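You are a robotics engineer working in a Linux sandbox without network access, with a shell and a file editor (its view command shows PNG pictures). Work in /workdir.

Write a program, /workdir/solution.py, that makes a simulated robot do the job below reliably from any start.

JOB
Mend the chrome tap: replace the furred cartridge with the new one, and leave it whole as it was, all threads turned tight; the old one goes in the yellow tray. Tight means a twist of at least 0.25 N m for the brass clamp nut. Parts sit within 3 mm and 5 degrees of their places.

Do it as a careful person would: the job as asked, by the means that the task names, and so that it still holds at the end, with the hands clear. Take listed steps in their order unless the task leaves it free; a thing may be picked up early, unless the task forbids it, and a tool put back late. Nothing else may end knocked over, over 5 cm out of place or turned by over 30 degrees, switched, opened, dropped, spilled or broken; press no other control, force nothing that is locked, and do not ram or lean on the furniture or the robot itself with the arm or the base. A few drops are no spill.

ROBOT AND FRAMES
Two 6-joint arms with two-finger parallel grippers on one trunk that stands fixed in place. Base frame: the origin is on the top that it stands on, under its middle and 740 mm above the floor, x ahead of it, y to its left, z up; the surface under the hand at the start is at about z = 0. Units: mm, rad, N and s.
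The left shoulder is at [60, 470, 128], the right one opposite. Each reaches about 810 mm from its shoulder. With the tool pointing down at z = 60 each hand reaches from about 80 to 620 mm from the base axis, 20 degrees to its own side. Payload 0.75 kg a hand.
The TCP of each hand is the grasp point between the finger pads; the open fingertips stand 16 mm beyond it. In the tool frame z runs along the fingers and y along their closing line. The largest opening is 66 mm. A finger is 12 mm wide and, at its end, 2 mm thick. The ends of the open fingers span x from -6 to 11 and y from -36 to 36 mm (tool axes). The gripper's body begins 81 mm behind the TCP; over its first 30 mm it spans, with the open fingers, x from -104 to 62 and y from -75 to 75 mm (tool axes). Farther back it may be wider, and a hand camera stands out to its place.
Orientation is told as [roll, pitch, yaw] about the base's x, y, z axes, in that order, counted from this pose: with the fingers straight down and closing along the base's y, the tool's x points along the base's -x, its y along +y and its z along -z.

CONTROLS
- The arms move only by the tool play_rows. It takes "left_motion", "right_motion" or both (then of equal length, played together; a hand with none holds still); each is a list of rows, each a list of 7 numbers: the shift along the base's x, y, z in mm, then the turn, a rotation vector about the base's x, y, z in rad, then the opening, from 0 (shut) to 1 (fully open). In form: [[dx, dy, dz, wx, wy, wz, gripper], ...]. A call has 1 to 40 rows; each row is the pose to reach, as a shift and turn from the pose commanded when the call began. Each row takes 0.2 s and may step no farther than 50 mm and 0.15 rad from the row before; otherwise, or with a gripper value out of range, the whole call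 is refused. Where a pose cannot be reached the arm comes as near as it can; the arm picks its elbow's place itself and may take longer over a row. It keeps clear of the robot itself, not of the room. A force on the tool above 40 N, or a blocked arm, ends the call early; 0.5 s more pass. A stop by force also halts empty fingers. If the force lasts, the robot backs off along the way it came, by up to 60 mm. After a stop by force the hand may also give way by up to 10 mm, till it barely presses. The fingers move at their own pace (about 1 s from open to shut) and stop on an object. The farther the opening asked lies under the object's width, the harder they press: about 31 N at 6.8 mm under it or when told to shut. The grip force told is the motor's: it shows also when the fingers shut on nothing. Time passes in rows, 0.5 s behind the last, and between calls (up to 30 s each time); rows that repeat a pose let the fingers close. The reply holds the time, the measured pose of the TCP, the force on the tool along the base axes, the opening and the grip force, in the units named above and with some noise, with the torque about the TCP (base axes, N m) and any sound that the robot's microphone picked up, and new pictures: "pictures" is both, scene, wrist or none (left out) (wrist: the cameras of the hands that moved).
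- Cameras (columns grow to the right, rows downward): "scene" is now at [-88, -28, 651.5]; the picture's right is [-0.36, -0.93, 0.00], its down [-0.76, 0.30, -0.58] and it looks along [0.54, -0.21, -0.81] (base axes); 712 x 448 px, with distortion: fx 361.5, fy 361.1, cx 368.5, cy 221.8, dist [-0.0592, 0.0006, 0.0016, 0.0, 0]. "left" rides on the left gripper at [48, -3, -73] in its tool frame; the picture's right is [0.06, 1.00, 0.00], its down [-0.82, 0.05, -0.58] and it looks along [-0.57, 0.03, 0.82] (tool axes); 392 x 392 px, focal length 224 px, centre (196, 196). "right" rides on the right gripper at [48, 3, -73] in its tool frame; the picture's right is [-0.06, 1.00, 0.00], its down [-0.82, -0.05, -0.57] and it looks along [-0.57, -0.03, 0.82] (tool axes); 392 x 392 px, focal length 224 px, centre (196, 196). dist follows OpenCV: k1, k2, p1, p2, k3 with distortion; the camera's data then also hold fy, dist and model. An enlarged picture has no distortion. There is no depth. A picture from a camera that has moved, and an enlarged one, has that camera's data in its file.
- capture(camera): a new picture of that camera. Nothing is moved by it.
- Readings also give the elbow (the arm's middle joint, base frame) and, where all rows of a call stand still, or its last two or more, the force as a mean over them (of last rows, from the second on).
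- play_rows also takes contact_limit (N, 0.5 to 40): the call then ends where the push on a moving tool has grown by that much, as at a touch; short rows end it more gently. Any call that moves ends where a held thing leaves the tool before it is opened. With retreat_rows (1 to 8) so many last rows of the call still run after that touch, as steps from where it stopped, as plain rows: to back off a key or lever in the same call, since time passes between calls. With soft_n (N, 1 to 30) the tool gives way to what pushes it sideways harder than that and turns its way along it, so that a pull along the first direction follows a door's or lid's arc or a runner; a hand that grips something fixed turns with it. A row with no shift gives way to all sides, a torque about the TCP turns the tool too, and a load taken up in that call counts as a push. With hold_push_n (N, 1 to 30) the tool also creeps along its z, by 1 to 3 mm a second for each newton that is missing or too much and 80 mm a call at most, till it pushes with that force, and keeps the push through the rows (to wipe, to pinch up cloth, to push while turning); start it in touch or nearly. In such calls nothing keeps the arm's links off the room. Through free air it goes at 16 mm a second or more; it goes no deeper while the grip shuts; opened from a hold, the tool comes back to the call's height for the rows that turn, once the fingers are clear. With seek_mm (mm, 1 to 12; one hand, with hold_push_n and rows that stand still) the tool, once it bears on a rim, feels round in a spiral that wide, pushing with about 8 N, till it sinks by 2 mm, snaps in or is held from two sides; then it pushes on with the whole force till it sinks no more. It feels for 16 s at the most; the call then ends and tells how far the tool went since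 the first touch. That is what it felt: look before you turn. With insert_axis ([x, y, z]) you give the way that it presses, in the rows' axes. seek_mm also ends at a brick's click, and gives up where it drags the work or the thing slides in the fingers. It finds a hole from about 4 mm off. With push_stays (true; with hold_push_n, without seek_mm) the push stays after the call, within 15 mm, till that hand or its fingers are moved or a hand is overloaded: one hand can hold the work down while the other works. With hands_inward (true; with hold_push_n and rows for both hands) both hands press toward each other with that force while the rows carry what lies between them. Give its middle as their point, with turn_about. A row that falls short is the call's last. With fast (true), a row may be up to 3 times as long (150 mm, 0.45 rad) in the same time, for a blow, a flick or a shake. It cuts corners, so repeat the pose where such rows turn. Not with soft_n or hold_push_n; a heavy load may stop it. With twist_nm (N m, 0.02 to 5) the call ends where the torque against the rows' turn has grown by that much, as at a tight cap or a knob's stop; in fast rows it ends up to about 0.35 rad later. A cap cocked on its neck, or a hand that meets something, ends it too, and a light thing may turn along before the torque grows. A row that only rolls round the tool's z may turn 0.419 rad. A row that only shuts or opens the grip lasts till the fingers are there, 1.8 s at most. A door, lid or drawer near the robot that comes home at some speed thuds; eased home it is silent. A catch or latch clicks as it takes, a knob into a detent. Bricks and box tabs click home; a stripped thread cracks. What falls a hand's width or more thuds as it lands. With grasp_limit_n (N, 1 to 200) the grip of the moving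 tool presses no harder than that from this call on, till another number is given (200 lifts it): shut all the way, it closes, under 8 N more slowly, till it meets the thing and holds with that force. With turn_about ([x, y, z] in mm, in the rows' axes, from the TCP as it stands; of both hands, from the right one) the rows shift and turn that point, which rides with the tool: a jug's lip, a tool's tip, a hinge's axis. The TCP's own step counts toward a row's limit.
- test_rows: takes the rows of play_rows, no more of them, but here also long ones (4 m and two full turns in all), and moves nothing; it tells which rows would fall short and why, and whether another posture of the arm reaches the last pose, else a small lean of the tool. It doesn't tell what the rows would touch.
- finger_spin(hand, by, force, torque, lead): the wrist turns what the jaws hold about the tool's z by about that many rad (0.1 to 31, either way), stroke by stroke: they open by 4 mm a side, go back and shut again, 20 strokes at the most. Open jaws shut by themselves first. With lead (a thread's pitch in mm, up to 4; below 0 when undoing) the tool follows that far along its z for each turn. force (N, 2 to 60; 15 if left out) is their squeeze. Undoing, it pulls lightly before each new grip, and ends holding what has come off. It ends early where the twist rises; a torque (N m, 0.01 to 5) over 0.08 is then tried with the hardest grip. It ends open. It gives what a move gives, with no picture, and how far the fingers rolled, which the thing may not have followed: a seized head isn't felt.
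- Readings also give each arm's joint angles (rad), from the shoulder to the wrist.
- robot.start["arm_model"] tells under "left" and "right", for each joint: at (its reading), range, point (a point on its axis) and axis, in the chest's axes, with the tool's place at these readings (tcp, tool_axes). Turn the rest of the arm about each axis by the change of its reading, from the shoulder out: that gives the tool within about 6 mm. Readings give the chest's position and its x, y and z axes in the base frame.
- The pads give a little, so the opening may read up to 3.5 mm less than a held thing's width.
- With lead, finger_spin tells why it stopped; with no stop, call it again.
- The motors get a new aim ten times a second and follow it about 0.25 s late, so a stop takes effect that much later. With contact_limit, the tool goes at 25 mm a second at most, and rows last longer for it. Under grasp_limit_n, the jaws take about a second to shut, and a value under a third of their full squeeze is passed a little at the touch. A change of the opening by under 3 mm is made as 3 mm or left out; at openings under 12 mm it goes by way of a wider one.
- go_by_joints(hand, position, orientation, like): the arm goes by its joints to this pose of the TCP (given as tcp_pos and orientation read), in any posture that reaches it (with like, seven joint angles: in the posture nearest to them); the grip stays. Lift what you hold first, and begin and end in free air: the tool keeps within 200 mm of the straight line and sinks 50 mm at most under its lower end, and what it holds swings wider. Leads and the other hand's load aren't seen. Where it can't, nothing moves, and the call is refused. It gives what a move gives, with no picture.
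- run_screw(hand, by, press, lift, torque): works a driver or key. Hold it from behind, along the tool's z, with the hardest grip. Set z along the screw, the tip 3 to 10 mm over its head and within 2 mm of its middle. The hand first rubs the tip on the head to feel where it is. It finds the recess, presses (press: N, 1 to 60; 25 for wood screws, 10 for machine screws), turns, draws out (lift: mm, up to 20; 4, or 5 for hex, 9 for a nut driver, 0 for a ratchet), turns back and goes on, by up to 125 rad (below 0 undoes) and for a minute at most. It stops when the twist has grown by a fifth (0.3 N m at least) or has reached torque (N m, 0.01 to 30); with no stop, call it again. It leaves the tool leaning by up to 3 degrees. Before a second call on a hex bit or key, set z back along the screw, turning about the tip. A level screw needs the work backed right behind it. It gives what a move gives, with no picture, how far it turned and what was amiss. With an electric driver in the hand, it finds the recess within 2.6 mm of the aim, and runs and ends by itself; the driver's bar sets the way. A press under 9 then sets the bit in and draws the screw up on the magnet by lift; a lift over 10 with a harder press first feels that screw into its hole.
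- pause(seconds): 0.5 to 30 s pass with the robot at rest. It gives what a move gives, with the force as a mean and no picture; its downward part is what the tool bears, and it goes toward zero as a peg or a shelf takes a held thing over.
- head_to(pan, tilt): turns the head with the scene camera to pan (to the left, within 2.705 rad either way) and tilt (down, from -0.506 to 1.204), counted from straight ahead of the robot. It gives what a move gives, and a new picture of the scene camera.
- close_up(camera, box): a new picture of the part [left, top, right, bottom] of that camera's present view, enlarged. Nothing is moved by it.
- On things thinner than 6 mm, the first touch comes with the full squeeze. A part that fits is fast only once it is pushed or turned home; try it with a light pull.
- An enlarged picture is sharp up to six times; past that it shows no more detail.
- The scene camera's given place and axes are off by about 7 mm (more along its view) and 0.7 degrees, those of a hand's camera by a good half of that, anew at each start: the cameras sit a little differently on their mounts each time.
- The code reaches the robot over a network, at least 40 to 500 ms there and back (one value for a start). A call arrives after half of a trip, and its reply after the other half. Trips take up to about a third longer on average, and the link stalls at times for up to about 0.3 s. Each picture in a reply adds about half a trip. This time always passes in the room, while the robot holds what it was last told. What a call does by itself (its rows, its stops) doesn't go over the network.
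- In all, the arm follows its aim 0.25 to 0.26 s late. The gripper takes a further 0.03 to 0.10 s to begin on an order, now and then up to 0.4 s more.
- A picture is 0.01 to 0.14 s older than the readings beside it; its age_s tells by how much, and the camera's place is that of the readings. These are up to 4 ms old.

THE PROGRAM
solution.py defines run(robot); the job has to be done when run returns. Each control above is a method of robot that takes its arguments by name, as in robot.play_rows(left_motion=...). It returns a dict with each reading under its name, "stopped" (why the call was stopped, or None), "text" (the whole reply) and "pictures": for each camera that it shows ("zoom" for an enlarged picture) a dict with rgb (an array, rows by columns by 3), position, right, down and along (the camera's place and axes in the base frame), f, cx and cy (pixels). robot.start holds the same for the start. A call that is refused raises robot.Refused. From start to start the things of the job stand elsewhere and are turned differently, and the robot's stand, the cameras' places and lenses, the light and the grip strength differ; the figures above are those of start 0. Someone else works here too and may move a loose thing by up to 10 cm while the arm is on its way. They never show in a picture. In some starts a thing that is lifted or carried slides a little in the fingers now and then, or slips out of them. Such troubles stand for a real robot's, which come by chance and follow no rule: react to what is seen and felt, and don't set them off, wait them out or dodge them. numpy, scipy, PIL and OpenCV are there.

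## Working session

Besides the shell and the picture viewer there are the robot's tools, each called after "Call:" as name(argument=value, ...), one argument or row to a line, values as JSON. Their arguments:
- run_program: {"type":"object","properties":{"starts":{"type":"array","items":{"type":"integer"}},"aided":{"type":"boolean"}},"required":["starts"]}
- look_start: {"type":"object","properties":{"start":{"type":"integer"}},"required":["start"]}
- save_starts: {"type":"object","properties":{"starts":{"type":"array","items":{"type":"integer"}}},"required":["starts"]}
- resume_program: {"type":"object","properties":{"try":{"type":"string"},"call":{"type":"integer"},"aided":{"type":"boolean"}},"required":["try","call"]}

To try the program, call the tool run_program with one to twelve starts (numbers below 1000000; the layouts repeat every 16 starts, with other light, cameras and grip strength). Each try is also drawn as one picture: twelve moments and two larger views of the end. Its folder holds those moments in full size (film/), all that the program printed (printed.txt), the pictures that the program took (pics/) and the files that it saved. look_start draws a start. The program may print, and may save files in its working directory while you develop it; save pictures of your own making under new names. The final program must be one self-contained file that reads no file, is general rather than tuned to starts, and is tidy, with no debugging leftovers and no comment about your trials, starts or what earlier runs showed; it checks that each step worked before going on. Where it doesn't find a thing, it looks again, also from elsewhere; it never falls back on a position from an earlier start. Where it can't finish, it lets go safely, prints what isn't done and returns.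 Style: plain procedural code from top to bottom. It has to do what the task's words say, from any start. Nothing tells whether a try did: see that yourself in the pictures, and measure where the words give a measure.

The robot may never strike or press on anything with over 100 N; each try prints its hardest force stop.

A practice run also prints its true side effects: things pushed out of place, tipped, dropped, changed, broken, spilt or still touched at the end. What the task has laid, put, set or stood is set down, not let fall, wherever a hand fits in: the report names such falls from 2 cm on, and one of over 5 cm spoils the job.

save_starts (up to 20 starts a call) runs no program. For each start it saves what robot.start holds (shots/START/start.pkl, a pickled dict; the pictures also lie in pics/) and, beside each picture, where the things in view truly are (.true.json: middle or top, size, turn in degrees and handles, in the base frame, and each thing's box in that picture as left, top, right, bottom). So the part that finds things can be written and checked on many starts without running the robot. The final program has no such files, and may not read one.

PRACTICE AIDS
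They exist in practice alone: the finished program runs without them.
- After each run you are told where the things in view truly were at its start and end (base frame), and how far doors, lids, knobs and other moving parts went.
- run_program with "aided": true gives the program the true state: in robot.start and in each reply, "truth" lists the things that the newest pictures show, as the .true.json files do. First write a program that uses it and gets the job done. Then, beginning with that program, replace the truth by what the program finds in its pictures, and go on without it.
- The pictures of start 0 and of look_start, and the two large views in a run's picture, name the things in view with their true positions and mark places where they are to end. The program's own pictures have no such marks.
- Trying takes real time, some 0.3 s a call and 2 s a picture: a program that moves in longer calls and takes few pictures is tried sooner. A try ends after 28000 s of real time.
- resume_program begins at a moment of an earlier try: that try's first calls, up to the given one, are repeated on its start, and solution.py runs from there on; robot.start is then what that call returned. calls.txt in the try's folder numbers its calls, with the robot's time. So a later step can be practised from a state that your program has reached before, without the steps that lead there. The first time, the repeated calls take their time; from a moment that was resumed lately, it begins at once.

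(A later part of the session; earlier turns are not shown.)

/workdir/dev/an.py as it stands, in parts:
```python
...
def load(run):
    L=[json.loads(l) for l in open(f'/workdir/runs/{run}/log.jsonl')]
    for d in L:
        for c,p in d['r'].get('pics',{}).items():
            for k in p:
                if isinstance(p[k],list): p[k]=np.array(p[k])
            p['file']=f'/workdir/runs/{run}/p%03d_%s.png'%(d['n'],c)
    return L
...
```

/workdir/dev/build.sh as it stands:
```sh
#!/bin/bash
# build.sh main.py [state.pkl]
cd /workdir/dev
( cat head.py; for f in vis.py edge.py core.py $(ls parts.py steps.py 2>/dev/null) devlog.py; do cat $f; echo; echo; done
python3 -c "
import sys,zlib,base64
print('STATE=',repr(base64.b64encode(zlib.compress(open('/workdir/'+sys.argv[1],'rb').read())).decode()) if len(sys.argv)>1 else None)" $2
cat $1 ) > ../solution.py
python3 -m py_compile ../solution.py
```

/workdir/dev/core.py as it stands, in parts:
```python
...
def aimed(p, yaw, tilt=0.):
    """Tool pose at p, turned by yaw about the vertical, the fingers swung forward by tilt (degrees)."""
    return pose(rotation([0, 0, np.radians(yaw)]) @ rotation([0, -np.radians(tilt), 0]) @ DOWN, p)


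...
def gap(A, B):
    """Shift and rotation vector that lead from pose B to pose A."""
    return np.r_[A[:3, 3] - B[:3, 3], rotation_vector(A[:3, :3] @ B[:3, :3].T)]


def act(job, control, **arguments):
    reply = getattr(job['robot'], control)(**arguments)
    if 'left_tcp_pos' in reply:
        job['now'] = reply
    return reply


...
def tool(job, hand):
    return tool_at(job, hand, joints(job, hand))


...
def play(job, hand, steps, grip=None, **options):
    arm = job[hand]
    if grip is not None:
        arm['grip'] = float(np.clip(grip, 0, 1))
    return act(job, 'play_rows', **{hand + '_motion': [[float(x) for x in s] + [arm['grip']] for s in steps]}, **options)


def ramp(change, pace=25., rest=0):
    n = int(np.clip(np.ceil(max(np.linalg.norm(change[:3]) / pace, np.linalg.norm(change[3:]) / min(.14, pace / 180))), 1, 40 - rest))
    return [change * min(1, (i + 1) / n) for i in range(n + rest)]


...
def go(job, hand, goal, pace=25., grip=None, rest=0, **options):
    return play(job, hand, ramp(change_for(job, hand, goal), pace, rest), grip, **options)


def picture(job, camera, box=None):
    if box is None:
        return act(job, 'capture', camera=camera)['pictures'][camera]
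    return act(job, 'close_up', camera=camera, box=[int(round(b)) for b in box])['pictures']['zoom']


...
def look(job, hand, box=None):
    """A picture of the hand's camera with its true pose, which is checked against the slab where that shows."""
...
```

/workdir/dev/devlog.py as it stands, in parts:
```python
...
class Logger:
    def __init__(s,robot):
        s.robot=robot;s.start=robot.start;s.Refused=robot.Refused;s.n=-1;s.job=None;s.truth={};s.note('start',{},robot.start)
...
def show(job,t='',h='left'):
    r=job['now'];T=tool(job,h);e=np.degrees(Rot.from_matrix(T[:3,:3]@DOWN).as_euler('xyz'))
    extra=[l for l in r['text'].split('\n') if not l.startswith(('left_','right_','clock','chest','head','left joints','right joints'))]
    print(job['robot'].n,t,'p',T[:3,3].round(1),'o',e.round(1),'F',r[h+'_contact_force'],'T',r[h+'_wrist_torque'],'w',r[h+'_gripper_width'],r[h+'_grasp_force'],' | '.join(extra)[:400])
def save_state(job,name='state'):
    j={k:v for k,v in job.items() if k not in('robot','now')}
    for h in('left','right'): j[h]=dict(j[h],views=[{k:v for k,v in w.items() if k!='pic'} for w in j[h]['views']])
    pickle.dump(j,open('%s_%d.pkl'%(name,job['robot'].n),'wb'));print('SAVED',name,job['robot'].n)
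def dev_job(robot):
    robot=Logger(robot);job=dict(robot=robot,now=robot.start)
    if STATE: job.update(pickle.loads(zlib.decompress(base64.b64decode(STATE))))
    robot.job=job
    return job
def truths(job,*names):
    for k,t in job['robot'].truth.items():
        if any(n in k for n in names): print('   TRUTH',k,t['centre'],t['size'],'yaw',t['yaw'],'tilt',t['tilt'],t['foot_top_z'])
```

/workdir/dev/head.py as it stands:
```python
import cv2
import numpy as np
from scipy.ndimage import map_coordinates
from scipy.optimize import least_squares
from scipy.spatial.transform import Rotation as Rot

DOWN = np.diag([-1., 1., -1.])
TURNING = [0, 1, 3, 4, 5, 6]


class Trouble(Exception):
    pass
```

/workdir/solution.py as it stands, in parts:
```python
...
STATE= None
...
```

```bash
cd /workdir; ls shots/2 shots/2/pics; python3 - <<'E'
import json,glob
for s in range(16):
    f=glob.glob(f'shots/{s}/pics/*scene.true.json')[0]
    d=json.load(open(f))
    th=d['things'] if isinstance(d,dict) else d
    print(s,[(t['name'][:14],[round(x) for x in t['centre']],round(t['yaw'])) for t in th if 'centre' in t and any(k in t['name'] for k in ('cartridge','tap body','tray','leaf'))])
print(json.dumps(d)[:3000])
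E
```

```text
shots/2:
pics
start.pkl

shots/2/pics:
000_left.json
000_left.png
000_left.true.json
000_right.json
000_right.png
000_right.true.json
000_scene.json
000_scene.png
000_scene.true.json
0 [('new cartridge', [375, -184, 49], 120), ('mixer tap body', [244, 40, 62], -90), ('yellow tray', [150, -175, 24], -90), ('tap leaflet', [520, 40, 133], -90)]
1 [('new cartridge', [405, -91, 49], 173), ('mixer tap body', [344, 40, 62], -90), ('yellow tray', [250, -175, 24], -90), ('tap leaflet', [624, 48, 133], -90)]
2 [('new cartridge', [485, -90, 49], -7), ('yellow tray', [250, -175, 24], -90), ('mixer tap body', [344, 40, 62], -90), ('tap leaflet', [620, 40, 133], -90)]
3 [('new cartridge', [335, -122, 49], -19), ('yellow tray', [250, -175, 24], -90), ('mixer tap body', [344, 40, 62], -90), ('tap leaflet', [620, 40, 133], -90)]
4 [('new cartridge', [456, -102, 49], -109), ('yellow tray', [250, -175, 24], -90), ('mixer tap body', [344, 40, 62], -90), ('tap leaflet', [620, 40, 133], -90)]
5 [('new cartridge', [370, -169, 49], -136), ('mixer tap body', [244, -10, 62], -90), ('yellow tray', [150, -225, 24], -90), ('tap leaflet', [520, -10, 133], -90)]
6 [('new cartridge', [453, -109, 49], -140), ('yellow tray', [250, -175, 24], -90), ('mixer tap body', [344, 40, 62], -90), ('tap leaflet', [620, 40, 133], -90)]
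7 [('new cartridge', [358, -104, 49], -118), ('yellow tray', [250, -175, 24], -90), ('mixer tap body', [344, 40, 62], -90), ('tap leaflet', [620, 40, 133], -90)]
8 [('new cartridge', [364, -189, 49], -81), ('yellow tray', [250, -175, 24], -90), ('mixer tap body', [344, 40, 62], -90), ('tap leaflet', [625, 46, 133], -90)]
9 [('new cartridge', [377, -180, 49], -136), ('mixer tap body', [344, 40, 62], -90), ('yellow tray', [250, -175, 24], -90), ('tap leaflet', [620, 40, 133], -90)]
10 [('new cartridge', [364, -102, 49], 15), ('yellow tray', [250, -175, 24], -90), ('mixer tap body', [344, 40, 62], -90), ('tap leaflet', [620, 40, 133], -90)]
11 [('new cartridge', [486, -128, 49], -165), ('yellow tray', [250, -175, 24], -90), ('mixer tap body', [344, 40, 62], -90), ('tap leaflet', [620, 40, 133], -90)]
12 [('new cartridge', [358, -132, 49], -4), ('mixer tap body', [244, 40, 62], -90), ('tap leaflet', [524, 37, 133], -91), ('yellow tray', [150, -175, 24], -90)]
13 [('new cartridge', [477, -98, 49], -63), ('yellow tray', [250, -175, 24], -90), ('mixer tap body', [344, 40, 62], -90), ('tap leaflet', [621, 49, 133], -90)]
14 [('new cartridge', [390, -106, 49], -72), ('yellow tray', [250, -175, 24], -90), ('mixer tap body', [344, 40, 62], -90), ('tap leaflet', [620, 40, 133], -90)]
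15 [('new cartridge', [367, -124, 49], -20), ('yellow tray', [250, -175, 24], -90), ('mixer tap body', [344, 40, 62], -90), ('tap leaflet', [623, 23, 133], -90)]
{"time_s": 0.0, "things": [{"name": "new cartridge", "centre": [367.0, -124.0, 49.0], "size": [25.0, 25.0, 80.0], "yaw": -20.0, "tilt": 0, "foot_top_z": [9.0, 89.0], "box": [413, 169, 429, 201]}, {"name": "chrome shroud", "centre": [390.0, 40.0, 120.0], "size": [50.0, 50.0, 38.0], "yaw": -90.0, "tilt": 0, "foot_top_z": [101.0, 139.0], "box": [313, 142, 344, 170]}, {"name": "chrome tap lever", "centre": [357.0, 40.0, 152.0], "size": [48.0, 114.0, 26.0], "yaw": -90.0, "tilt": 0, "foot_top_z": [139.0, 165.0], "box": [312, 123, 342, 179]}, {"name": "yellow tray", "top": [250.0, -175.0, 13.0], "size": [100.0, 80.0], "yaw": -90.0}, {"name": "yellow tray", "centre": [250.0, -175.0, 24.0], "size": [110.0, 90.0, 30.0], "yaw": -90.0, "tilt": 0, "foot_top_z": [9.0, 39.0], "box": [423, 218, 494, 272]}, {"name": "mixer tap body", "centre": [344.0, 40.0, 62.0], "size": [180.0, 223.0, 105.0], "yaw": -90.0, "tilt": 0, "foot_top_z": [9.0, 114.0], "box": [284, 157, 383, 248]}, {"name": "plumbing job board", "centre": [350.0, 40.0, 14.0], "size": [600.0, 330.0, 27.0], "yaw": -90.0, "tilt": 0, "foot_top_z": [0.0, 27.0], "box": [156, 139, 511, 298]}, {"name": "green work shorts", "centre": [111.0, 795.0, 33.0], "corners": [[229.0, 732.0, 10.0], [146.0, 916.0, 1.0], [-10.0, 769.0, 1.0], [96.0, 660.0, 7.0]], "top_z": 123.0, "own_corners": [[59.0, 803.0, 1.0], [64.0, 686.0, 1.0], [172.0, 672.0, 3.0], [199.0, 821.0, 3.0]], "lies_open": 0.18, "neck": [128.0, 716.0, 1.0]}, {"name": "tap leaflet", "centre": [623.0, 23.0, 133.0], "size": [420.0, 193.0, 265.0], "yaw": -90.0, "tilt": 0, "foot_top_z": [0.0, 265.0], "box": [215, -20, 441, 145]}]}
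```

```bash
cd /workdir; ls -la pics runs/003_start0 runs/004_start0 runs/002_start1 | head -120; cat dev/an.py mont.py
```

```text
pics:
total 7040
drwxr-xr-x 2 agent agent    4096 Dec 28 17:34 .
drwxr-xr-x 8 agent agent    4096 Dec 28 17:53 ..
-rw-r--r-- 1 agent agent   35809 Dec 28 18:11 a.png
-rw-r--r-- 1 agent agent 3477138 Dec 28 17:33 m0.png
-rw-r--r-- 1 agent agent 3683387 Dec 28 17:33 m1.png

runs/002_start1:
total 12
drwxr-xr-x  3 agent agent 4096 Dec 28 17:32 .
drwxr-xr-x 13 agent agent 4096 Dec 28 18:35 ..
drwxr-xr-x  2 agent agent 4096 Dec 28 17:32 pics

runs/003_start0:
total 1108
drwxr-xr-x  4 agent agent    4096 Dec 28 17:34 .
drwxr-xr-x 13 agent agent    4096 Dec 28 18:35 ..
-rw-r--r--  1 agent agent     153 Jan  1  1970 calls.txt
drwxr-xr-x  2 agent agent    4096 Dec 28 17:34 film
-rw-r--r--  1 agent agent 1104120 Jan  1  1970 film.png
drwxr-xr-x  2 agent agent    4096 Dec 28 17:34 pics
-rw-r--r--  1 agent agent    2045 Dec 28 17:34 printed.txt
-rw-r--r--  1 agent agent     805 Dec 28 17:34 solution.py

runs/004_start0:
total 1636
drwxr-xr-x  4 agent agent    4096 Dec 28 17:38 .
drwxr-xr-x 13 agent agent    4096 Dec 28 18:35 ..
-rw-r--r--  1 agent agent    1188 Jan  1  1970 calls.txt
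drwxr-xr-x  2 agent agent    4096 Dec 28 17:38 film
-rw-r--r--  1 agent agent 1472677 Jan  1  1970 film.png
-rw-r--r--  1 agent agent  165460 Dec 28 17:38 log.jsonl
drwxr-xr-x  2 agent agent    4096 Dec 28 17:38 pics
-rw-r--r--  1 agent agent    4294 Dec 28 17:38 printed.txt
-rw-r--r--  1 agent agent    3310 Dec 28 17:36 solution.py
import json, numpy as np, cv2
from scipy.spatial.transform import Rotation as Rot
np.set_printoptions(precision=3,suppress=True,linewidth=200)
R0=np.diag([-1.,1.,-1.])
def load(run):
    L=[json.loads(l) for l in open(f'/workdir/runs/{run}/log.jsonl')]
    for d in L:
        for c,p in d['r'].get('pics',{}).items():
            for k in p:
                if isinstance(p[k],list): p[k]=np.array(p[k])
            p['file']=f'/workdir/runs/{run}/p%03d_%s.png'%(d['n'],c)
    return L
def rgb(p):
    p['rgb']=cv2.imread(p['file'])[:,:,::-1].copy(); return p
def rot(r,h='left'): return Rot.from_euler('xyz',r[h+'_orientation']).as_matrix()@R0
IDX=[0,1,3,4,5,6]
class Arm:
    def __init__(s,st,h='left'):
        m=st['arm_model'][h];c=np.array(st['chest position'])
        s.at=np.array(m['at'])[IDX];s.pt=np.array(m['point'])[IDX]+c;s.ax=np.array(m['axis'])[IDX];s.ax/=np.linalg.norm(s.ax,axis=1)[:,None]
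        s.tcp=np.array(m['tcp'])+c;s.R=Rot.from_matrix(np.array(m['tool_axes']).T).as_matrix()
    def fk(s,q):
        R=np.eye(3);t=np.zeros(3);P=[];A=[]
        for j in range(6):
            P.append(R@s.pt[j]+t);A.append(R@s.ax[j])
            Q=Rot.from_rotvec(s.ax[j]*(q[j]-s.at[j])).as_matrix()
            t=t+R@(s.pt[j]-Q@s.pt[j]);R=R@Q
        p=R@s.tcp+t
        J=np.array([np.r_[np.cross(a,p-o),a] for a,o in zip(A,P)]).T
        return p,R@s.R,J
    def ik(s,p,R,q):
        q=np.array(q,float)
        for _ in range(30):
            a,B,J=s.fk(q);e=np.r_[p-a,Rot.from_matrix(R@B.T).as_rotvec()*200];J=J.copy();J[3:]*=200
            q+=np.linalg.solve(J.T@J+1e-2*np.eye(6),J.T@e)
            if np.abs(e).max()<1e-4:break
        return q
import sys
from PIL import Image, ImageDraw
def mont(out, files, cols=2, w=None):
    ims=[Image.open(f).convert('RGB') for f in files]
    if w: ims=[i.resize((w,int(i.height*w/i.width)),Image.LANCZOS) for i in ims]
    W=max(i.width for i in ims);H=max(i.height for i in ims)
    M=Image.new('RGB',(W*cols,H*((len(ims)+cols-1)//cols)))
    for k,i in enumerate(ims):
        ImageDraw.Draw(i).text((2,2),files[k].split('/')[-1][:-4],fill=(255,0,255))
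        M.paste(i,((k%cols)*W,(k//cols)*H))
    M.save(out)
if __name__=='__main__':
    mont(sys.argv[1],sys.argv[4:],int(sys.argv[2]),int(sys.argv[3]))
```

```bash
cd /workdir; ls runs/003_start0/pics; python3 -c "
from PIL import Image;import glob
for f in sorted(glob.glob('runs/003_start0/pics/*.png')): print(f,Image.open(f).size)"
```

```text
000_left.json
000_left.png
000_right.json
000_right.png
000_scene.json
000_scene.png
002_scene.json
002_scene.png
003_zoom.json
003_zoom.png
004_zoom.json
004_zoom.png
005_zoom.json
005_zoom.png
006_zoom.json
006_zoom.png
007_zoom.json
007_zoom.png
008_zoom.json
008_zoom.png
009_zoom.json
009_zoom.png
runs/003_start0/pics/000_left.png (392, 392)
runs/003_start0/pics/000_right.png (392, 392)
runs/003_start0/pics/000_scene.png (712, 448)
runs/003_start0/pics/002_scene.png (712, 448)
runs/003_start0/pics/003_zoom.png (712, 449)
runs/003_start0/pics/004_zoom.png (712, 449)
runs/003_start0/pics/005_zoom.png (712, 449)
runs/003_start0/pics/006_zoom.png (712, 449)
runs/003_start0/pics/007_zoom.png (712, 449)
runs/003_start0/pics/008_zoom.png (712, 449)
runs/003_start0/pics/009_zoom.png (712, 449)
```

```bash
cd /workdir; python3 mont.py pics/a.png 2 712 runs/003_start0/pics/00[3-8]_zoom.png
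```

```text
(no output)
```

View /workdir/pics/a.png

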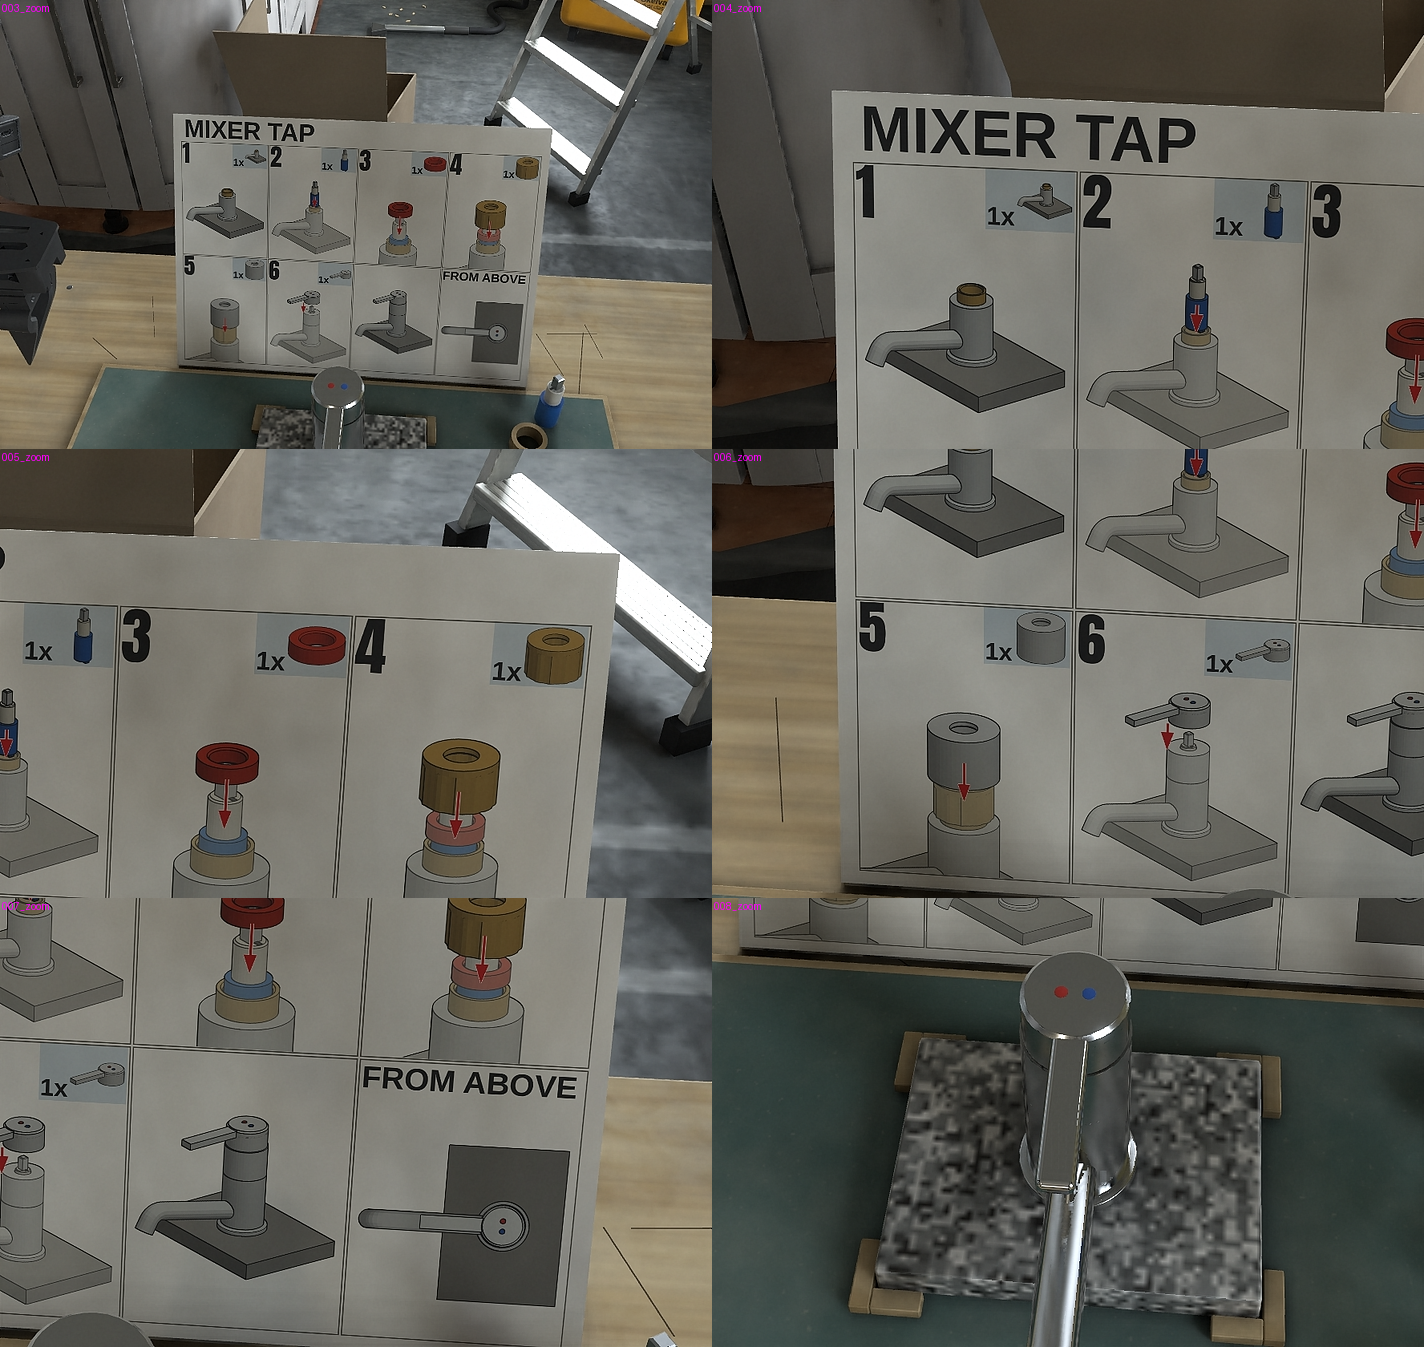

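```bash
cd /workdir/dev; cat > parts.py <<'E'
def settle(job, hand, goal, within=1., times=4, pace=25., **options):
    for _ in range(times):
        go(job, hand, goal, pace, **options)
        miss = gap(goal, tool(job, hand))
        if np.linalg.norm(miss[:2]) < within and abs(miss[2]) < 2 * within:
            break
    return miss
E
cat > e8.py <<'E'
def run(robot):
    job=dev_job(robot)
    go(job,'left',aimed([-60,150,200],-35,0));show(job)
    go(job,'left',aimed([-60,200,50],-35,0));show(job)
    go(job,'left',aimed([-60,200,28],-35,0),5,contact_limit=10);show(job,'down');look(job,'left');truths(job,'lever')
    play(job,'left',[np.zeros(6)]*2,1);show(job,'open');look(job,'left');truths(job,'lever')
    go(job,'left',aimed([-60,200,100],-35,0));show(job);look(job,'left');truths(job,'lever')
    go(job,'left',aimed([-50,100,200],-35,0))
    settle(job,'left',aimed([0,0,180],-35,0));show(job);look(job,'left');picture(job,'scene',[280,130,439,230]);truths(job,'shroud','cartr')
    for z in (165,150,135,128):
        go(job,'left',aimed([0,0,z],-35,0),5);show(job)
    look(job,'left');save_state(job)
    play(job,'left',[np.zeros(6)]*2,0);show(job,'shut');look(job,'left');save_state(job)
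    for i in range(4):
        play(job,'left',ramp(np.array([0,0,4,0,0,0.]),2));show(job,'up');picture(job,'scene');truths(job,'shroud','tap body')
E
./build.sh e8.py runs/007_start2/state_56.pkl
```

```text
(no output)
```

Call:
resume_program(
  try="007_start2",
  call=56,
  aided=true,
)

```text
start 2: the program ran to its end; ended at 90 s after 30 calls; force stops 0; side effects: tp shroud is still touched; picture: runs/011_start2/film.png
truly, at the start (base frame, mm): new cartridge middle [485.0, -90.0, 49.0], turned -7.0 degrees; chrome shroud middle [390.0, 40.0, 120.0], turned -90.0 degrees; chrome tap lever middle [357.0, 40.0, 152.0], turned -90.0 degrees; yellow tray top [250.0, -175.0, 13.0], turned -90.0 degrees; yellow tray middle [250.0, -175.0, 24.0], turned -90.0 degrees; mixer tap body middle [344.0, 40.0, 62.0], turned -90.0 degrees; green work shorts middle [111.0, 795.0, 33.0], its own corners (two of the hem, then the upper outer ends) [[59.0, 803.0, 1.0], [64.0, 686.0, 1.0], [172.0, 672.0, 3.0], [199.0, 821.0, 3.0]], the middle of its top edge [127.0, 716.0, 1.0], 18% lying open; plumbing job board middle [350.0, 40.0, 14.0], turned -90.0 degrees; tap leaflet middle [620.0, 40.0, 133.0], turned -90.0 degrees
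truly, at the end (base frame, mm): new cartridge middle [485.0, -90.0, 49.0], turned -7.0 degrees; brass clamp nut middle [390.0, 41.0, 119.0], turned -90.0 degrees; chrome shroud middle [390.0, 41.0, 138.0], turned -90.0 degrees; chrome tap lever middle [296.0, 238.0, 22.0], turned -89.0 degrees; furred cartridge middle [390.0, 41.0, 118.0], turned -90.0 degrees; yellow tray top [250.0, -175.0, 13.0], turned -90.0 degrees; mixer tap body middle [344.0, 41.0, 62.0], turned -90.0 degrees; plumbing job board middle [350.0, 40.0, 14.0], turned -90.0 degrees; tap leaflet middle [620.0, 40.0, 133.0], turned -90.0 degrees; yellow tray middle [250.0, -175.0, 24.0], turned -90.0 degrees
.002]))
   TRUTH chrome tap lever [296.0, 238.0, 22.0] [48.0, 114.0, 26.0] yaw -89.0 tilt 0 [9.0, 35.0]
13  p [ -1.1   0.1 183.4] o [ -0.3  -0.4 -35.1] F [3.2, -4.3, -1.7] T [-0.08, -0.05, 0.01] w 65.9 0.1 
  look (189, np.float64(0.08), array([-0.332, -0.896,  0.015,  0.002, -0.001, -0.002]))
   TRUTH new cartridge [485.0, -90.0, 49.0] [25.0, 25.0, 80.0] yaw -7.0 tilt 0 [9.0, 89.0]
   TRUTH chrome shroud [390.0, 40.0, 120.0] [50.0, 50.0, 38.0] yaw -90.0 tilt 0 [101.0, 139.0]
   TRUTH furred cartridge [390.0, 40.0, 118.0] [25.0, 25.0, 80.0] yaw -90.0 tilt 0 [78.0, 158.0]
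16  p [ -0.9   0.6 165.7] o [  0.1   0.1 -35.2] F [14.9, -18.9, 5.3] T [0.14, 0.17, -0.02] w 65.9 0.0 
17  p [ -0.5   0.4 150.7] o [  0.2  -0.1 -35.1] F [16.0, -18.7, 4.3] T [0.27, 0.16, -0.04] w 65.9 0.0 
18  p [  0.1  -0.  134.5] o [  0.1  -0.2 -35.1] F [15.2, -18.5, 3.2] T [0.23, 0.1, -0.03] w 65.9 0.0 
19  p [ -0.1  -0.3 129.4] o [ -0.2  -0.1 -35.1] F [14.2, -17.1, 2.5] T [0.19, 0.07, -0.04] w 65.9 0.1 
  look (159, np.float64(0.1), array([-0.111,  0.109, -0.776, -0.001,  0.002,  0.002]))
SAVED state 20
21 shut p [  0.1   0.2 128.8] o [ -0.4   0.1 -34.6] F [-0.1, -1.1, -2.2] T [-0.25, -0.02, 0.03] w 48.7 32.9 
  look (159, np.float64(0.1), array([-0.037,  0.064,  0.01 ,  0.001, -0.003, -0.001]))
SAVED state 22
23 up p [  0.    0.2 128.9] o [ -0.1  -0.  -34.7] F [-5.1, 4.3, -8.1] T [-0.49, -0.13, 0.04] w 48.7 33.1 
   TRUTH chrome shroud [390.0, 40.0, 120.0] [50.0, 50.0, 38.0] yaw -90.0 tilt 0 [101.0, 139.0]
   TRUTH mixer tap body [344.0, 40.0, 62.0] [180.0, 223.0, 105.0] yaw -90.0 tilt 0 [9.0, 114.0]
25 up p [ -1.2   1.3 134.5] o [ -0.    0.2 -34.7] F [-3.5, 2.9, -6.0] T [-0.26, -0.16, 0.0] w 48.7 32.7 heard: pop
   TRUTH chrome shroud [389.0, 42.0, 126.0] [50.0, 50.0, 38.0] yaw -90.0 tilt 0 [107.0, 145.0]
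   TRUTH mixer tap body [344.0, 41.0, 62.0] [180.0, 223.0, 105.0] yaw -90.0 tilt 0 [9.0, 114.0]
27 up p [ -0.1   0.3 143.2] o [ -0.2  -0.4 -34.7] F [-6.0, 7.5, -5.5] T [-0.22, -0.14, 0.02] w 48.7 33.1 
   TRUTH chrome shroud [390.0, 41.0, 134.0] [50.0, 50.0, 38.0] yaw -90.0 tilt 1 [115.0, 153.0]
   TRUTH mixer tap body [344.0, 41.0, 62.0] [180.0, 223.0, 105.0] yaw -90.0 tilt 0 [9.0, 114.0]
29 up p [ -0.4   1.1 147.2] o [ -0.2  -0.3 -34.6] F [-6.8, 8.3, -5.6] T [-0.27, -0.15, -0.01] w 48.7 33.2 
   TRUTH chrome shroud [390.0, 41.0, 138.0] [50.0, 50.0, 38.0] yaw -90.0 tilt 0 [119.0, 157.0]
   TRUTH mixer tap body [344.0, 41.0, 62.0] [180.0, 223.0, 105.0] yaw -90.0 tilt 0 [9.0, 114.0]
```

```bash
cd /workdir; head -20 runs/011_start2/printed.txt | cut -c1-260; python3 mont.py pics/a.png 3 480 runs/011_start2/p0{04,06,08,14,20,22}_left.png runs/011_start2/p015_zoom.png
```

```text
1  p [-59.5 147.7 198.8] o [ -0.1   0.8 -35. ] F [8.1, -8.6, 1.6] T [0.29, 0.13, -0.05] w 47.0 32.6 
2  p [-62.5 200.4  61.4] o [ -0.1  -1.2 -35.2] F [1.1, -0.3, 3.3] T [0.19, 0.16, -0.01] w 47.0 33.0 
3 down p [-59.6 199.8  33.6] o [ -0.2  -0.8 -35.1] F [0.3, -0.8, -0.3] T [0.01, -0.2, 0.01] w 47.0 32.5 stopped in row 7 (left hand): the force on the tool changed by as much as was asked; the commanded pose now lies on the row's line, as far along as the tool
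  look (22, np.float64(0.23), array([-0.882,  0.207, -1.085, -0.003,  0.   ,  0.003]))
   TRUTH chrome tap lever [296.0, 238.0, 22.0] [48.0, 114.0, 26.0] yaw -89.0 tilt 0 [9.0, 35.0]
5 open p [-62.5 202.1  32.6] o [ -0.1  -0.1 -34.8] F [-3.5, 2.3, 0.4] T [-0.12, -0.28, 0.0] w 65.9 0.1 
  look (19, np.float64(0.5), array([ 0.793, -0.03 , -0.166, -0.002,  0.001, -0.003]))
   TRUTH chrome tap lever [296.0, 238.0, 22.0] [48.0, 114.0, 26.0] yaw -89.0 tilt 0 [9.0, 35.0]
7  p [-61.6 201.9  93.8] o [  0.    0.9 -34.6] F [0.6, -0.1, -6.0] T [-0.21, -0.18, 0.09] w 65.9 0.0 
  look (24, np.float64(0.81), array([-0.285, -0.215, -1.477, -0.006, -0.004,  0.002]))
   TRUTH chrome tap lever [296.0, 238.0, 22.0] [48.0, 114.0, 26.0] yaw -89.0 tilt 0 [9.0, 35.0]
13  p [ -1.1   0.1 183.4] o [ -0.3  -0.4 -35.1] F [3.2, -4.3, -1.7] T [-0.08, -0.05, 0.01] w 65.9 0.1 
  look (189, np.float64(0.08), array([-0.332, -0.896,  0.015,  0.002, -0.001, -0.002]))
   TRUTH new cartridge [485.0, -90.0, 49.0] [25.0, 25.0, 80.0] yaw -7.0 tilt 0 [9.0, 89.0]
   TRUTH chrome shroud [390.0, 40.0, 120.0] [50.0, 50.0, 38.0] yaw -90.0 tilt 0 [101.0, 139.0]
   TRUTH furred cartridge [390.0, 40.0, 118.0] [25.0, 25.0, 80.0] yaw -90.0 tilt 0 [78.0, 158.0]
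16  p [ -0.9   0.6 165.7] o [  0.1   0.1 -35.2] F [14.9, -18.9, 5.3] T [0.14, 0.17, -0.02] w 65.9 0.0 
17  p [ -0.5   0.4 150.7] o [  0.2  -0.1 -35.1] F [16.0, -18.7, 4.3] T [0.27, 0.16, -0.04] w 65.9 0.0 
18  p [  0.1  -0.  134.5] o [  0.1  -0.2 -35.1] F [15.2, -18.5, 3.2] T [0.23, 0.1, -0.03] w 65.9 0.0 
19  p [ -0.1  -0.3 129.4] o [ -0.2  -0.1 -35.1] F [14.2, -17.1, 2.5] T [0.19, 0.07, -0.04] w 65.9 0.1 
```

View /workdir/pics/a.png

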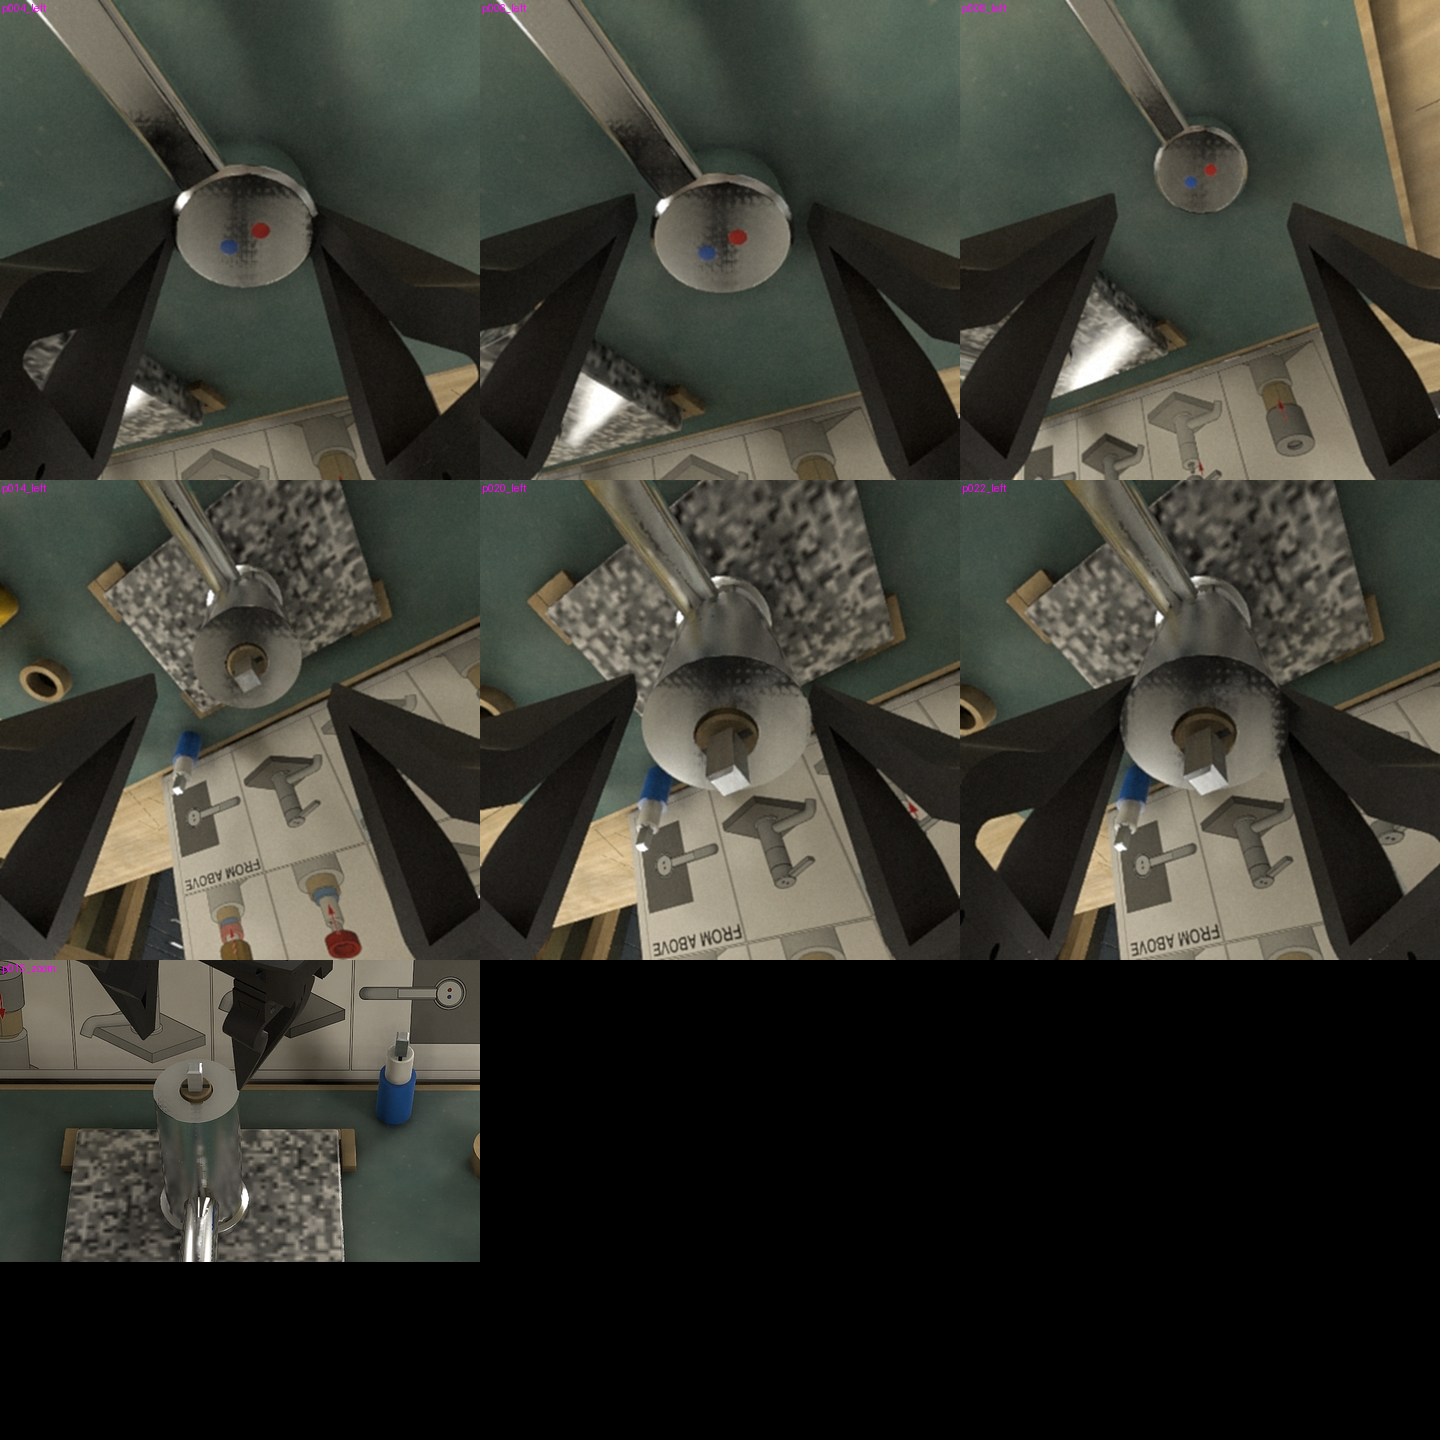

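```bash
cd /workdir/dev; cat > e8.py <<'E'
def run(robot):
    job=dev_job(robot)
    play(job,'left',[np.zeros(6)]*2,0);show(job,'shut')
    for z in (145,160,175,192):
        go(job,'left',aimed([0,0,z],-35,0 if z<170 else 0),5);show(job)
    go(job,'left',aimed([-10,100,200],-35,0));show(job)
    go(job,'left',aimed([30,200,70],-35,0));show(job)
    go(job,'left',aimed([30,200,30],-35,0),5,contact_limit=10);show(job,'down');look(job,'left');truths(job,'shroud')
    play(job,'left',[np.zeros(6)]*2,1);show(job,'open')
    go(job,'left',aimed([30,200,100],-35,0));show(job);look(job,'left');truths(job,'shroud')
    go(job,'left',aimed([-50,100,200],-35,0))
    settle(job,'left',aimed([0,0,180],-35,0));show(job);look(job,'left');picture(job,'scene',[300,130,419,205]);truths(job,'nut','cartr','ring')
    for z in (165,150,135,128):
        go(job,'left',aimed([0,0,z],-35,0),5);show(job)
    look(job,'left');save_state(job)
    print(act(job,'finger_spin',hand='left',by=-6.,force=30,lead=-1.5,torque=1.)['text']);show(job);look(job,'left');truths(job,'nut','tap body');save_state(job)
E
./build.sh e8.py runs/011_start2/state_22.pkl; cat ../runs/011_start2/calls.txt | sed -n '50,90p'
```

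```text
50 59.4 s capture
51 60.4 s play_rows
52 60.5 s capture
53 61.5 s play_rows
54 61.6 s capture
55 61.7 s capture
56 62.1 s close_up
57 64.2 s play_rows
58 66.2 s play_rows
59 68.3 s play_rows
60 68.4 s capture
61 69.9 s play_rows
62 69.9 s capture
63 71.4 s play_rows
64 71.5 s capture
65 73.6 s play_rows
66 75.3 s play_rows
67 76.1 s play_rows
68 76.8 s play_rows
69 77.8 s play_rows
70 77.9 s capture
71 78.3 s close_up
72 79.9 s play_rows
73 81.3 s play_rows
74 82.6 s play_rows
75 83.6 s play_rows
76 83.7 s capture
77 85.3 s play_rows
78 85.4 s capture
79 86.7 s play_rows
80 86.7 s capture
81 87.7 s play_rows
82 87.8 s capture
83 88.8 s play_rows
84 88.9 s capture
85 89.9 s play_rows
86 89.9 s capture
```

```bash
cd /workdir/dev; python3 - <<'E'
import pickle
s=open('devlog.py').read()
s=s.replace("""    robot=Logger(robot);job=dict(robot=robot,now=robot.start)
    if STATE: job.update(pickle.loads(zlib.decompress(base64.b64decode(STATE))))
""","""    old=pickle.loads(zlib.decompress(base64.b64decode(STATE))) if STATE else {}
    robot=Logger(robot,old.pop('n',0));job=dict(robot=robot,now=robot.start)
    job.update(old)
""").replace("def __init__(s,robot):","def __init__(s,robot,n=0):").replace("s.n=-1;","s.n=n-1;").replace("    pickle.dump(j,","    j['n']=job['robot'].n\n    pickle.dump(j,")
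open('devlog.py','w').write(s)
j=pickle.load(open('../runs/011_start2/state_22.pkl','rb'));j['n']=78;pickle.dump(j,open('../runs/011_start2/state_78.pkl','wb'))
E
sed -i "s/    print('  look'.*/    job['looked'] = None if view is None else (len(view['spots']), round(float(view['sigma']), 2), gap(view['T'] @ inv(arm['mount']), guess @ inv(arm['mount'])).round(3))/" core.py
./build.sh e8.py runs/011_start2/state_78.pkl
```

```text
(no output)
```

Call:
resume_program(
  try="011_start2",
  call=78,
  aided=true,
)

```text
start 2: the program ran to its end; ended at 154 s after 26 calls; force stops 0; side effects: tp body is still touched; picture: runs/012_start2/film.png
truly, at the start (base frame, mm): new cartridge middle [485.0, -90.0, 49.0], turned -7.0 degrees; chrome shroud middle [390.0, 40.0, 120.0], turned -90.0 degrees; chrome tap lever middle [357.0, 40.0, 152.0], turned -90.0 degrees; yellow tray top [250.0, -175.0, 13.0], turned -90.0 degrees; yellow tray middle [250.0, -175.0, 24.0], turned -90.0 degrees; mixer tap body middle [344.0, 40.0, 62.0], turned -90.0 degrees; green work shorts middle [111.0, 795.0, 33.0], its own corners (two of the hem, then the upper outer ends) [[59.0, 803.0, 1.0], [64.0, 686.0, 1.0], [172.0, 672.0, 3.0], [199.0, 821.0, 3.0]], the middle of its top edge [127.0, 716.0, 1.0], 18% lying open; plumbing job board middle [350.0, 40.0, 14.0], turned -90.0 degrees; tap leaflet middle [620.0, 40.0, 133.0], turned -90.0 degrees
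truly, at the end (base frame, mm): new cartridge middle [485.0, -90.0, 49.0], turned -7.0 degrees; red thrust ring middle [390.0, 40.0, 125.0], turned -71.0 degrees; brass clamp nut middle [390.0, 40.0, 120.0], turned 20.0 degrees; chrome shroud middle [420.0, 239.0, 28.0], turned -90.0 degrees; chrome tap lever middle [296.0, 238.0, 22.0], turned -89.0 degrees; furred cartridge middle [390.0, 41.0, 118.0], turned -89.0 degrees; yellow tray top [250.0, -175.0, 13.0], turned -90.0 degrees; mixer tap body middle [344.0, 40.0, 62.0], turned -90.0 degrees; plumbing job board middle [350.0, 40.0, 14.0], turned -90.0 degrees; tap leaflet middle [620.0, 40.0, 133.0], turned -90.0 degrees; yellow tray middle [250.0, -175.0, 24.0], turned -90.0 degrees
, 239.0, 28.0] [50.0, 50.0, 38.0] yaw -90.0 tilt 0 [9.0, 47.0]
88 open p [ 29.3 200.   32.3] o [ -0.2  -0.9 -35.2] F [-3.7, 1.8, 0.8] T [-0.09, -0.22, 0.01] w 65.7 0.1 
89  p [ 26.4 201.8  87.9] o [ -0.3   1.6 -35. ] F [0.4, 0.4, -6.3] T [-0.19, -0.24, 0.04] w 65.7 0.0 
   TRUTH chrome shroud [420.0, 239.0, 28.0] [50.0, 50.0, 38.0] yaw -90.0 tilt 0 [9.0, 47.0]
95  p [ -0.3  -1.9 173.2] o [  0.2   0.7 -35. ] F [14.7, -16.4, 6.1] T [0.22, 0.24, -0.07] w 65.7 0.1 
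   TRUTH new cartridge [485.0, -90.0, 49.0] [25.0, 25.0, 80.0] yaw -7.0 tilt 0 [9.0, 89.0]
   TRUTH furred cartridge [390.0, 41.0, 118.0] [25.0, 25.0, 80.0] yaw -90.0 tilt 0 [78.0, 158.0]
   TRUTH brass clamp nut [390.0, 40.0, 119.0] [42.0, 42.0, 27.0] yaw -90.0 tilt 0 [106.0, 133.0]
   TRUTH red thrust ring [390.0, 40.0, 124.0] [32.0, 32.0, 9.0] yaw -90.0 tilt 0 [120.0, 129.0]
98  p [ -1.   -0.3 164.2] o [ -0.1   0.1 -35.3] F [16.1, -19.5, 6.0] T [0.16, 0.23, -0.01] w 65.7 0.1 
99  p [ -2.3   1.4 150. ] o [ -0.    0.1 -35.4] F [11.4, -14.1, 1.7] T [0.09, 0.04, 0.01] w 65.7 0.1 
100  p [ -1.3   0.4 139.1] o [ -0.1  -0.1 -34.6] F [13.1, -15.6, 3.6] T [0.18, 0.21, -0.03] w 65.7 0.1 
101  p [ -0.2  -0.5 128.6] o [ -0.1  -0.3 -34.8] F [12.0, -14.4, 5.1] T [0.2, 0.25, -0.02] w 65.7 0.1 
SAVED state 102
clock: 153.6
left_tcp_pos: [389.5, 48.9, 117.9]
left_orientation: [0.082, -0.014, 2.178]
left_contact_force: [-2.9, 1.2, -0.7]
left_wrist_torque: [0.09, -0.46, 0.02]
left_gripper_width: 49.7
left_grasp_force: 33.4
left_joint angles: [0.878, 0.698, 0.0, 0.881, 0.08, 1.581, 3.054]
left_elbow: [211.9, 287.0, 319.9]
right_tcp_pos: [211.0, -322.8, 284.1]
right_orientation: [0.016, 0.006, 0.782]
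right_contact_force: [0.8, -1.2, 0.4]
right_wrist_torque: [-0.01, 0.01, -0.02]
right_gripper_width: 65.9
right_grasp_force: 0.1
right_joint angles: [0.757, -0.466, 0.0, 1.833, 0.016, 1.782, -0.021]
right_elbow: [1.1, -526.2, 423.0]
chest position: [0.1, 0.0, 127.8]
chest axes: [[1.0, 0.0, 0.0], [0.0, 1.0, 0.0], [0.0, 0.0, 1.0]]
head pan, tilt: [0.0, 0.949]
fingers rolled: -2.321
strokes: 5
stopped: the arm has no room for the strokes
103  p [  2.7  -1.4 115.6] o [ -0.2   0.3 123.8] F [-2.9, 1.2, -0.7] T [0.09, -0.46, 0.02] w 49.7 33.4 fingers rolled: -2.321 | strokes: 5 | stopped: the arm has no room for the strokes
   TRUTH mixer tap body [344.0, 40.0, 62.0] [180.0, 223.0, 105.0] yaw -90.0 tilt 0 [9.0, 114.0]
   TRUTH brass clamp nut [390.0, 40.0, 120.0] [42.0, 42.0, 27.0] yaw 20.0 tilt 0 [106.0, 133.0]
SAVED state 104
```

```bash
cd /workdir; head -10 runs/012_start2/printed.txt | cut -c1-260; python3 mont.py pics/a.png 3 480 runs/012_start2/p{096,102,104}_left.png runs/012_start2/p097_zoom.png runs/012_start2/p090_left.png; python3 -c "
import pickle;s=pickle.load(open('shots/2/start.pkl','rb'));print(s['arm_model']['left']['range'],s['arm_model']['right']['range'])"
```

```text
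79 shut p [ -0.3   0.1 128.6] o [ -0.1  -0.  -34.7] F [-0.8, -0.6, -2.3] T [-0.26, -0.03, 0.03] w 48.7 33.4 
80  p [  0.3   0.6 150.2] o [ -0.2  -0.5 -35.1] F [-10.0, 11.6, -5.2] T [-0.25, -0.15, 0.0] w 48.7 33.1 heard: pop
81  p [  0.3   0.3 163.5] o [ -0.2  -0.6 -35.1] F [-12.1, 15.8, -6.6] T [-0.23, -0.11, -0.04] w 48.7 32.8 
82  p [  0.4   0.6 175.5] o [ -0.1  -0.1 -34.9] F [-12.9, 15.4, -8.4] T [-0.22, -0.22, 0.05] w 48.7 33.0 
83  p [ -0.3   0.8 192.5] o [  0.2  -0.  -34.6] F [-5.6, 6.5, -3.0] T [-0.25, -0.14, -0.01] w 48.7 33.3 
84  p [ -7.2  98.2 194.4] o [  0.    1.2 -35.3] F [11.2, -10.9, 4.6] T [0.21, 0.15, -0.01] w 48.7 32.9 
85  p [ 27.1 201.3  76.9] o [ -0.2  -0.5 -34.7] F [7.2, -4.3, 1.2] T [0.23, 0.19, -0.05] w 48.7 34.1 
86 down p [ 30.1 199.4  36.3] o [ -0.3  -1.4 -35.2] F [0.0, -0.7, 7.3] T [0.26, 0.34, 0.05] w 48.7 32.8 
   TRUTH chrome shroud [420.0, 239.0, 28.0] [50.0, 50.0, 38.0] yaw -90.0 tilt 0 [9.0, 47.0]
88 open p [ 29.3 200.   32.3] o [ -0.2  -0.9 -35.2] F [-3.7, 1.8, 0.8] T [-0.09, -0.22, 0.01] w 65.7 0.1 
[[-3.05433, 3.05433], [-1.81514, 1.22173], [0.0, 0.0], [0.03491, 3.10669], [-3.05433, 3.05433], [-1.8326, 2.19911], [-3.05433, 3.05433]] [[-3.05433, 3.05433], [-1.81514, 1.22173], [0.0, 0.0], [0.03491, 3.10669], [-3.05433, 3.05433], [-1.8326, 2.19911], [-3.05433, 3.05433]]
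```

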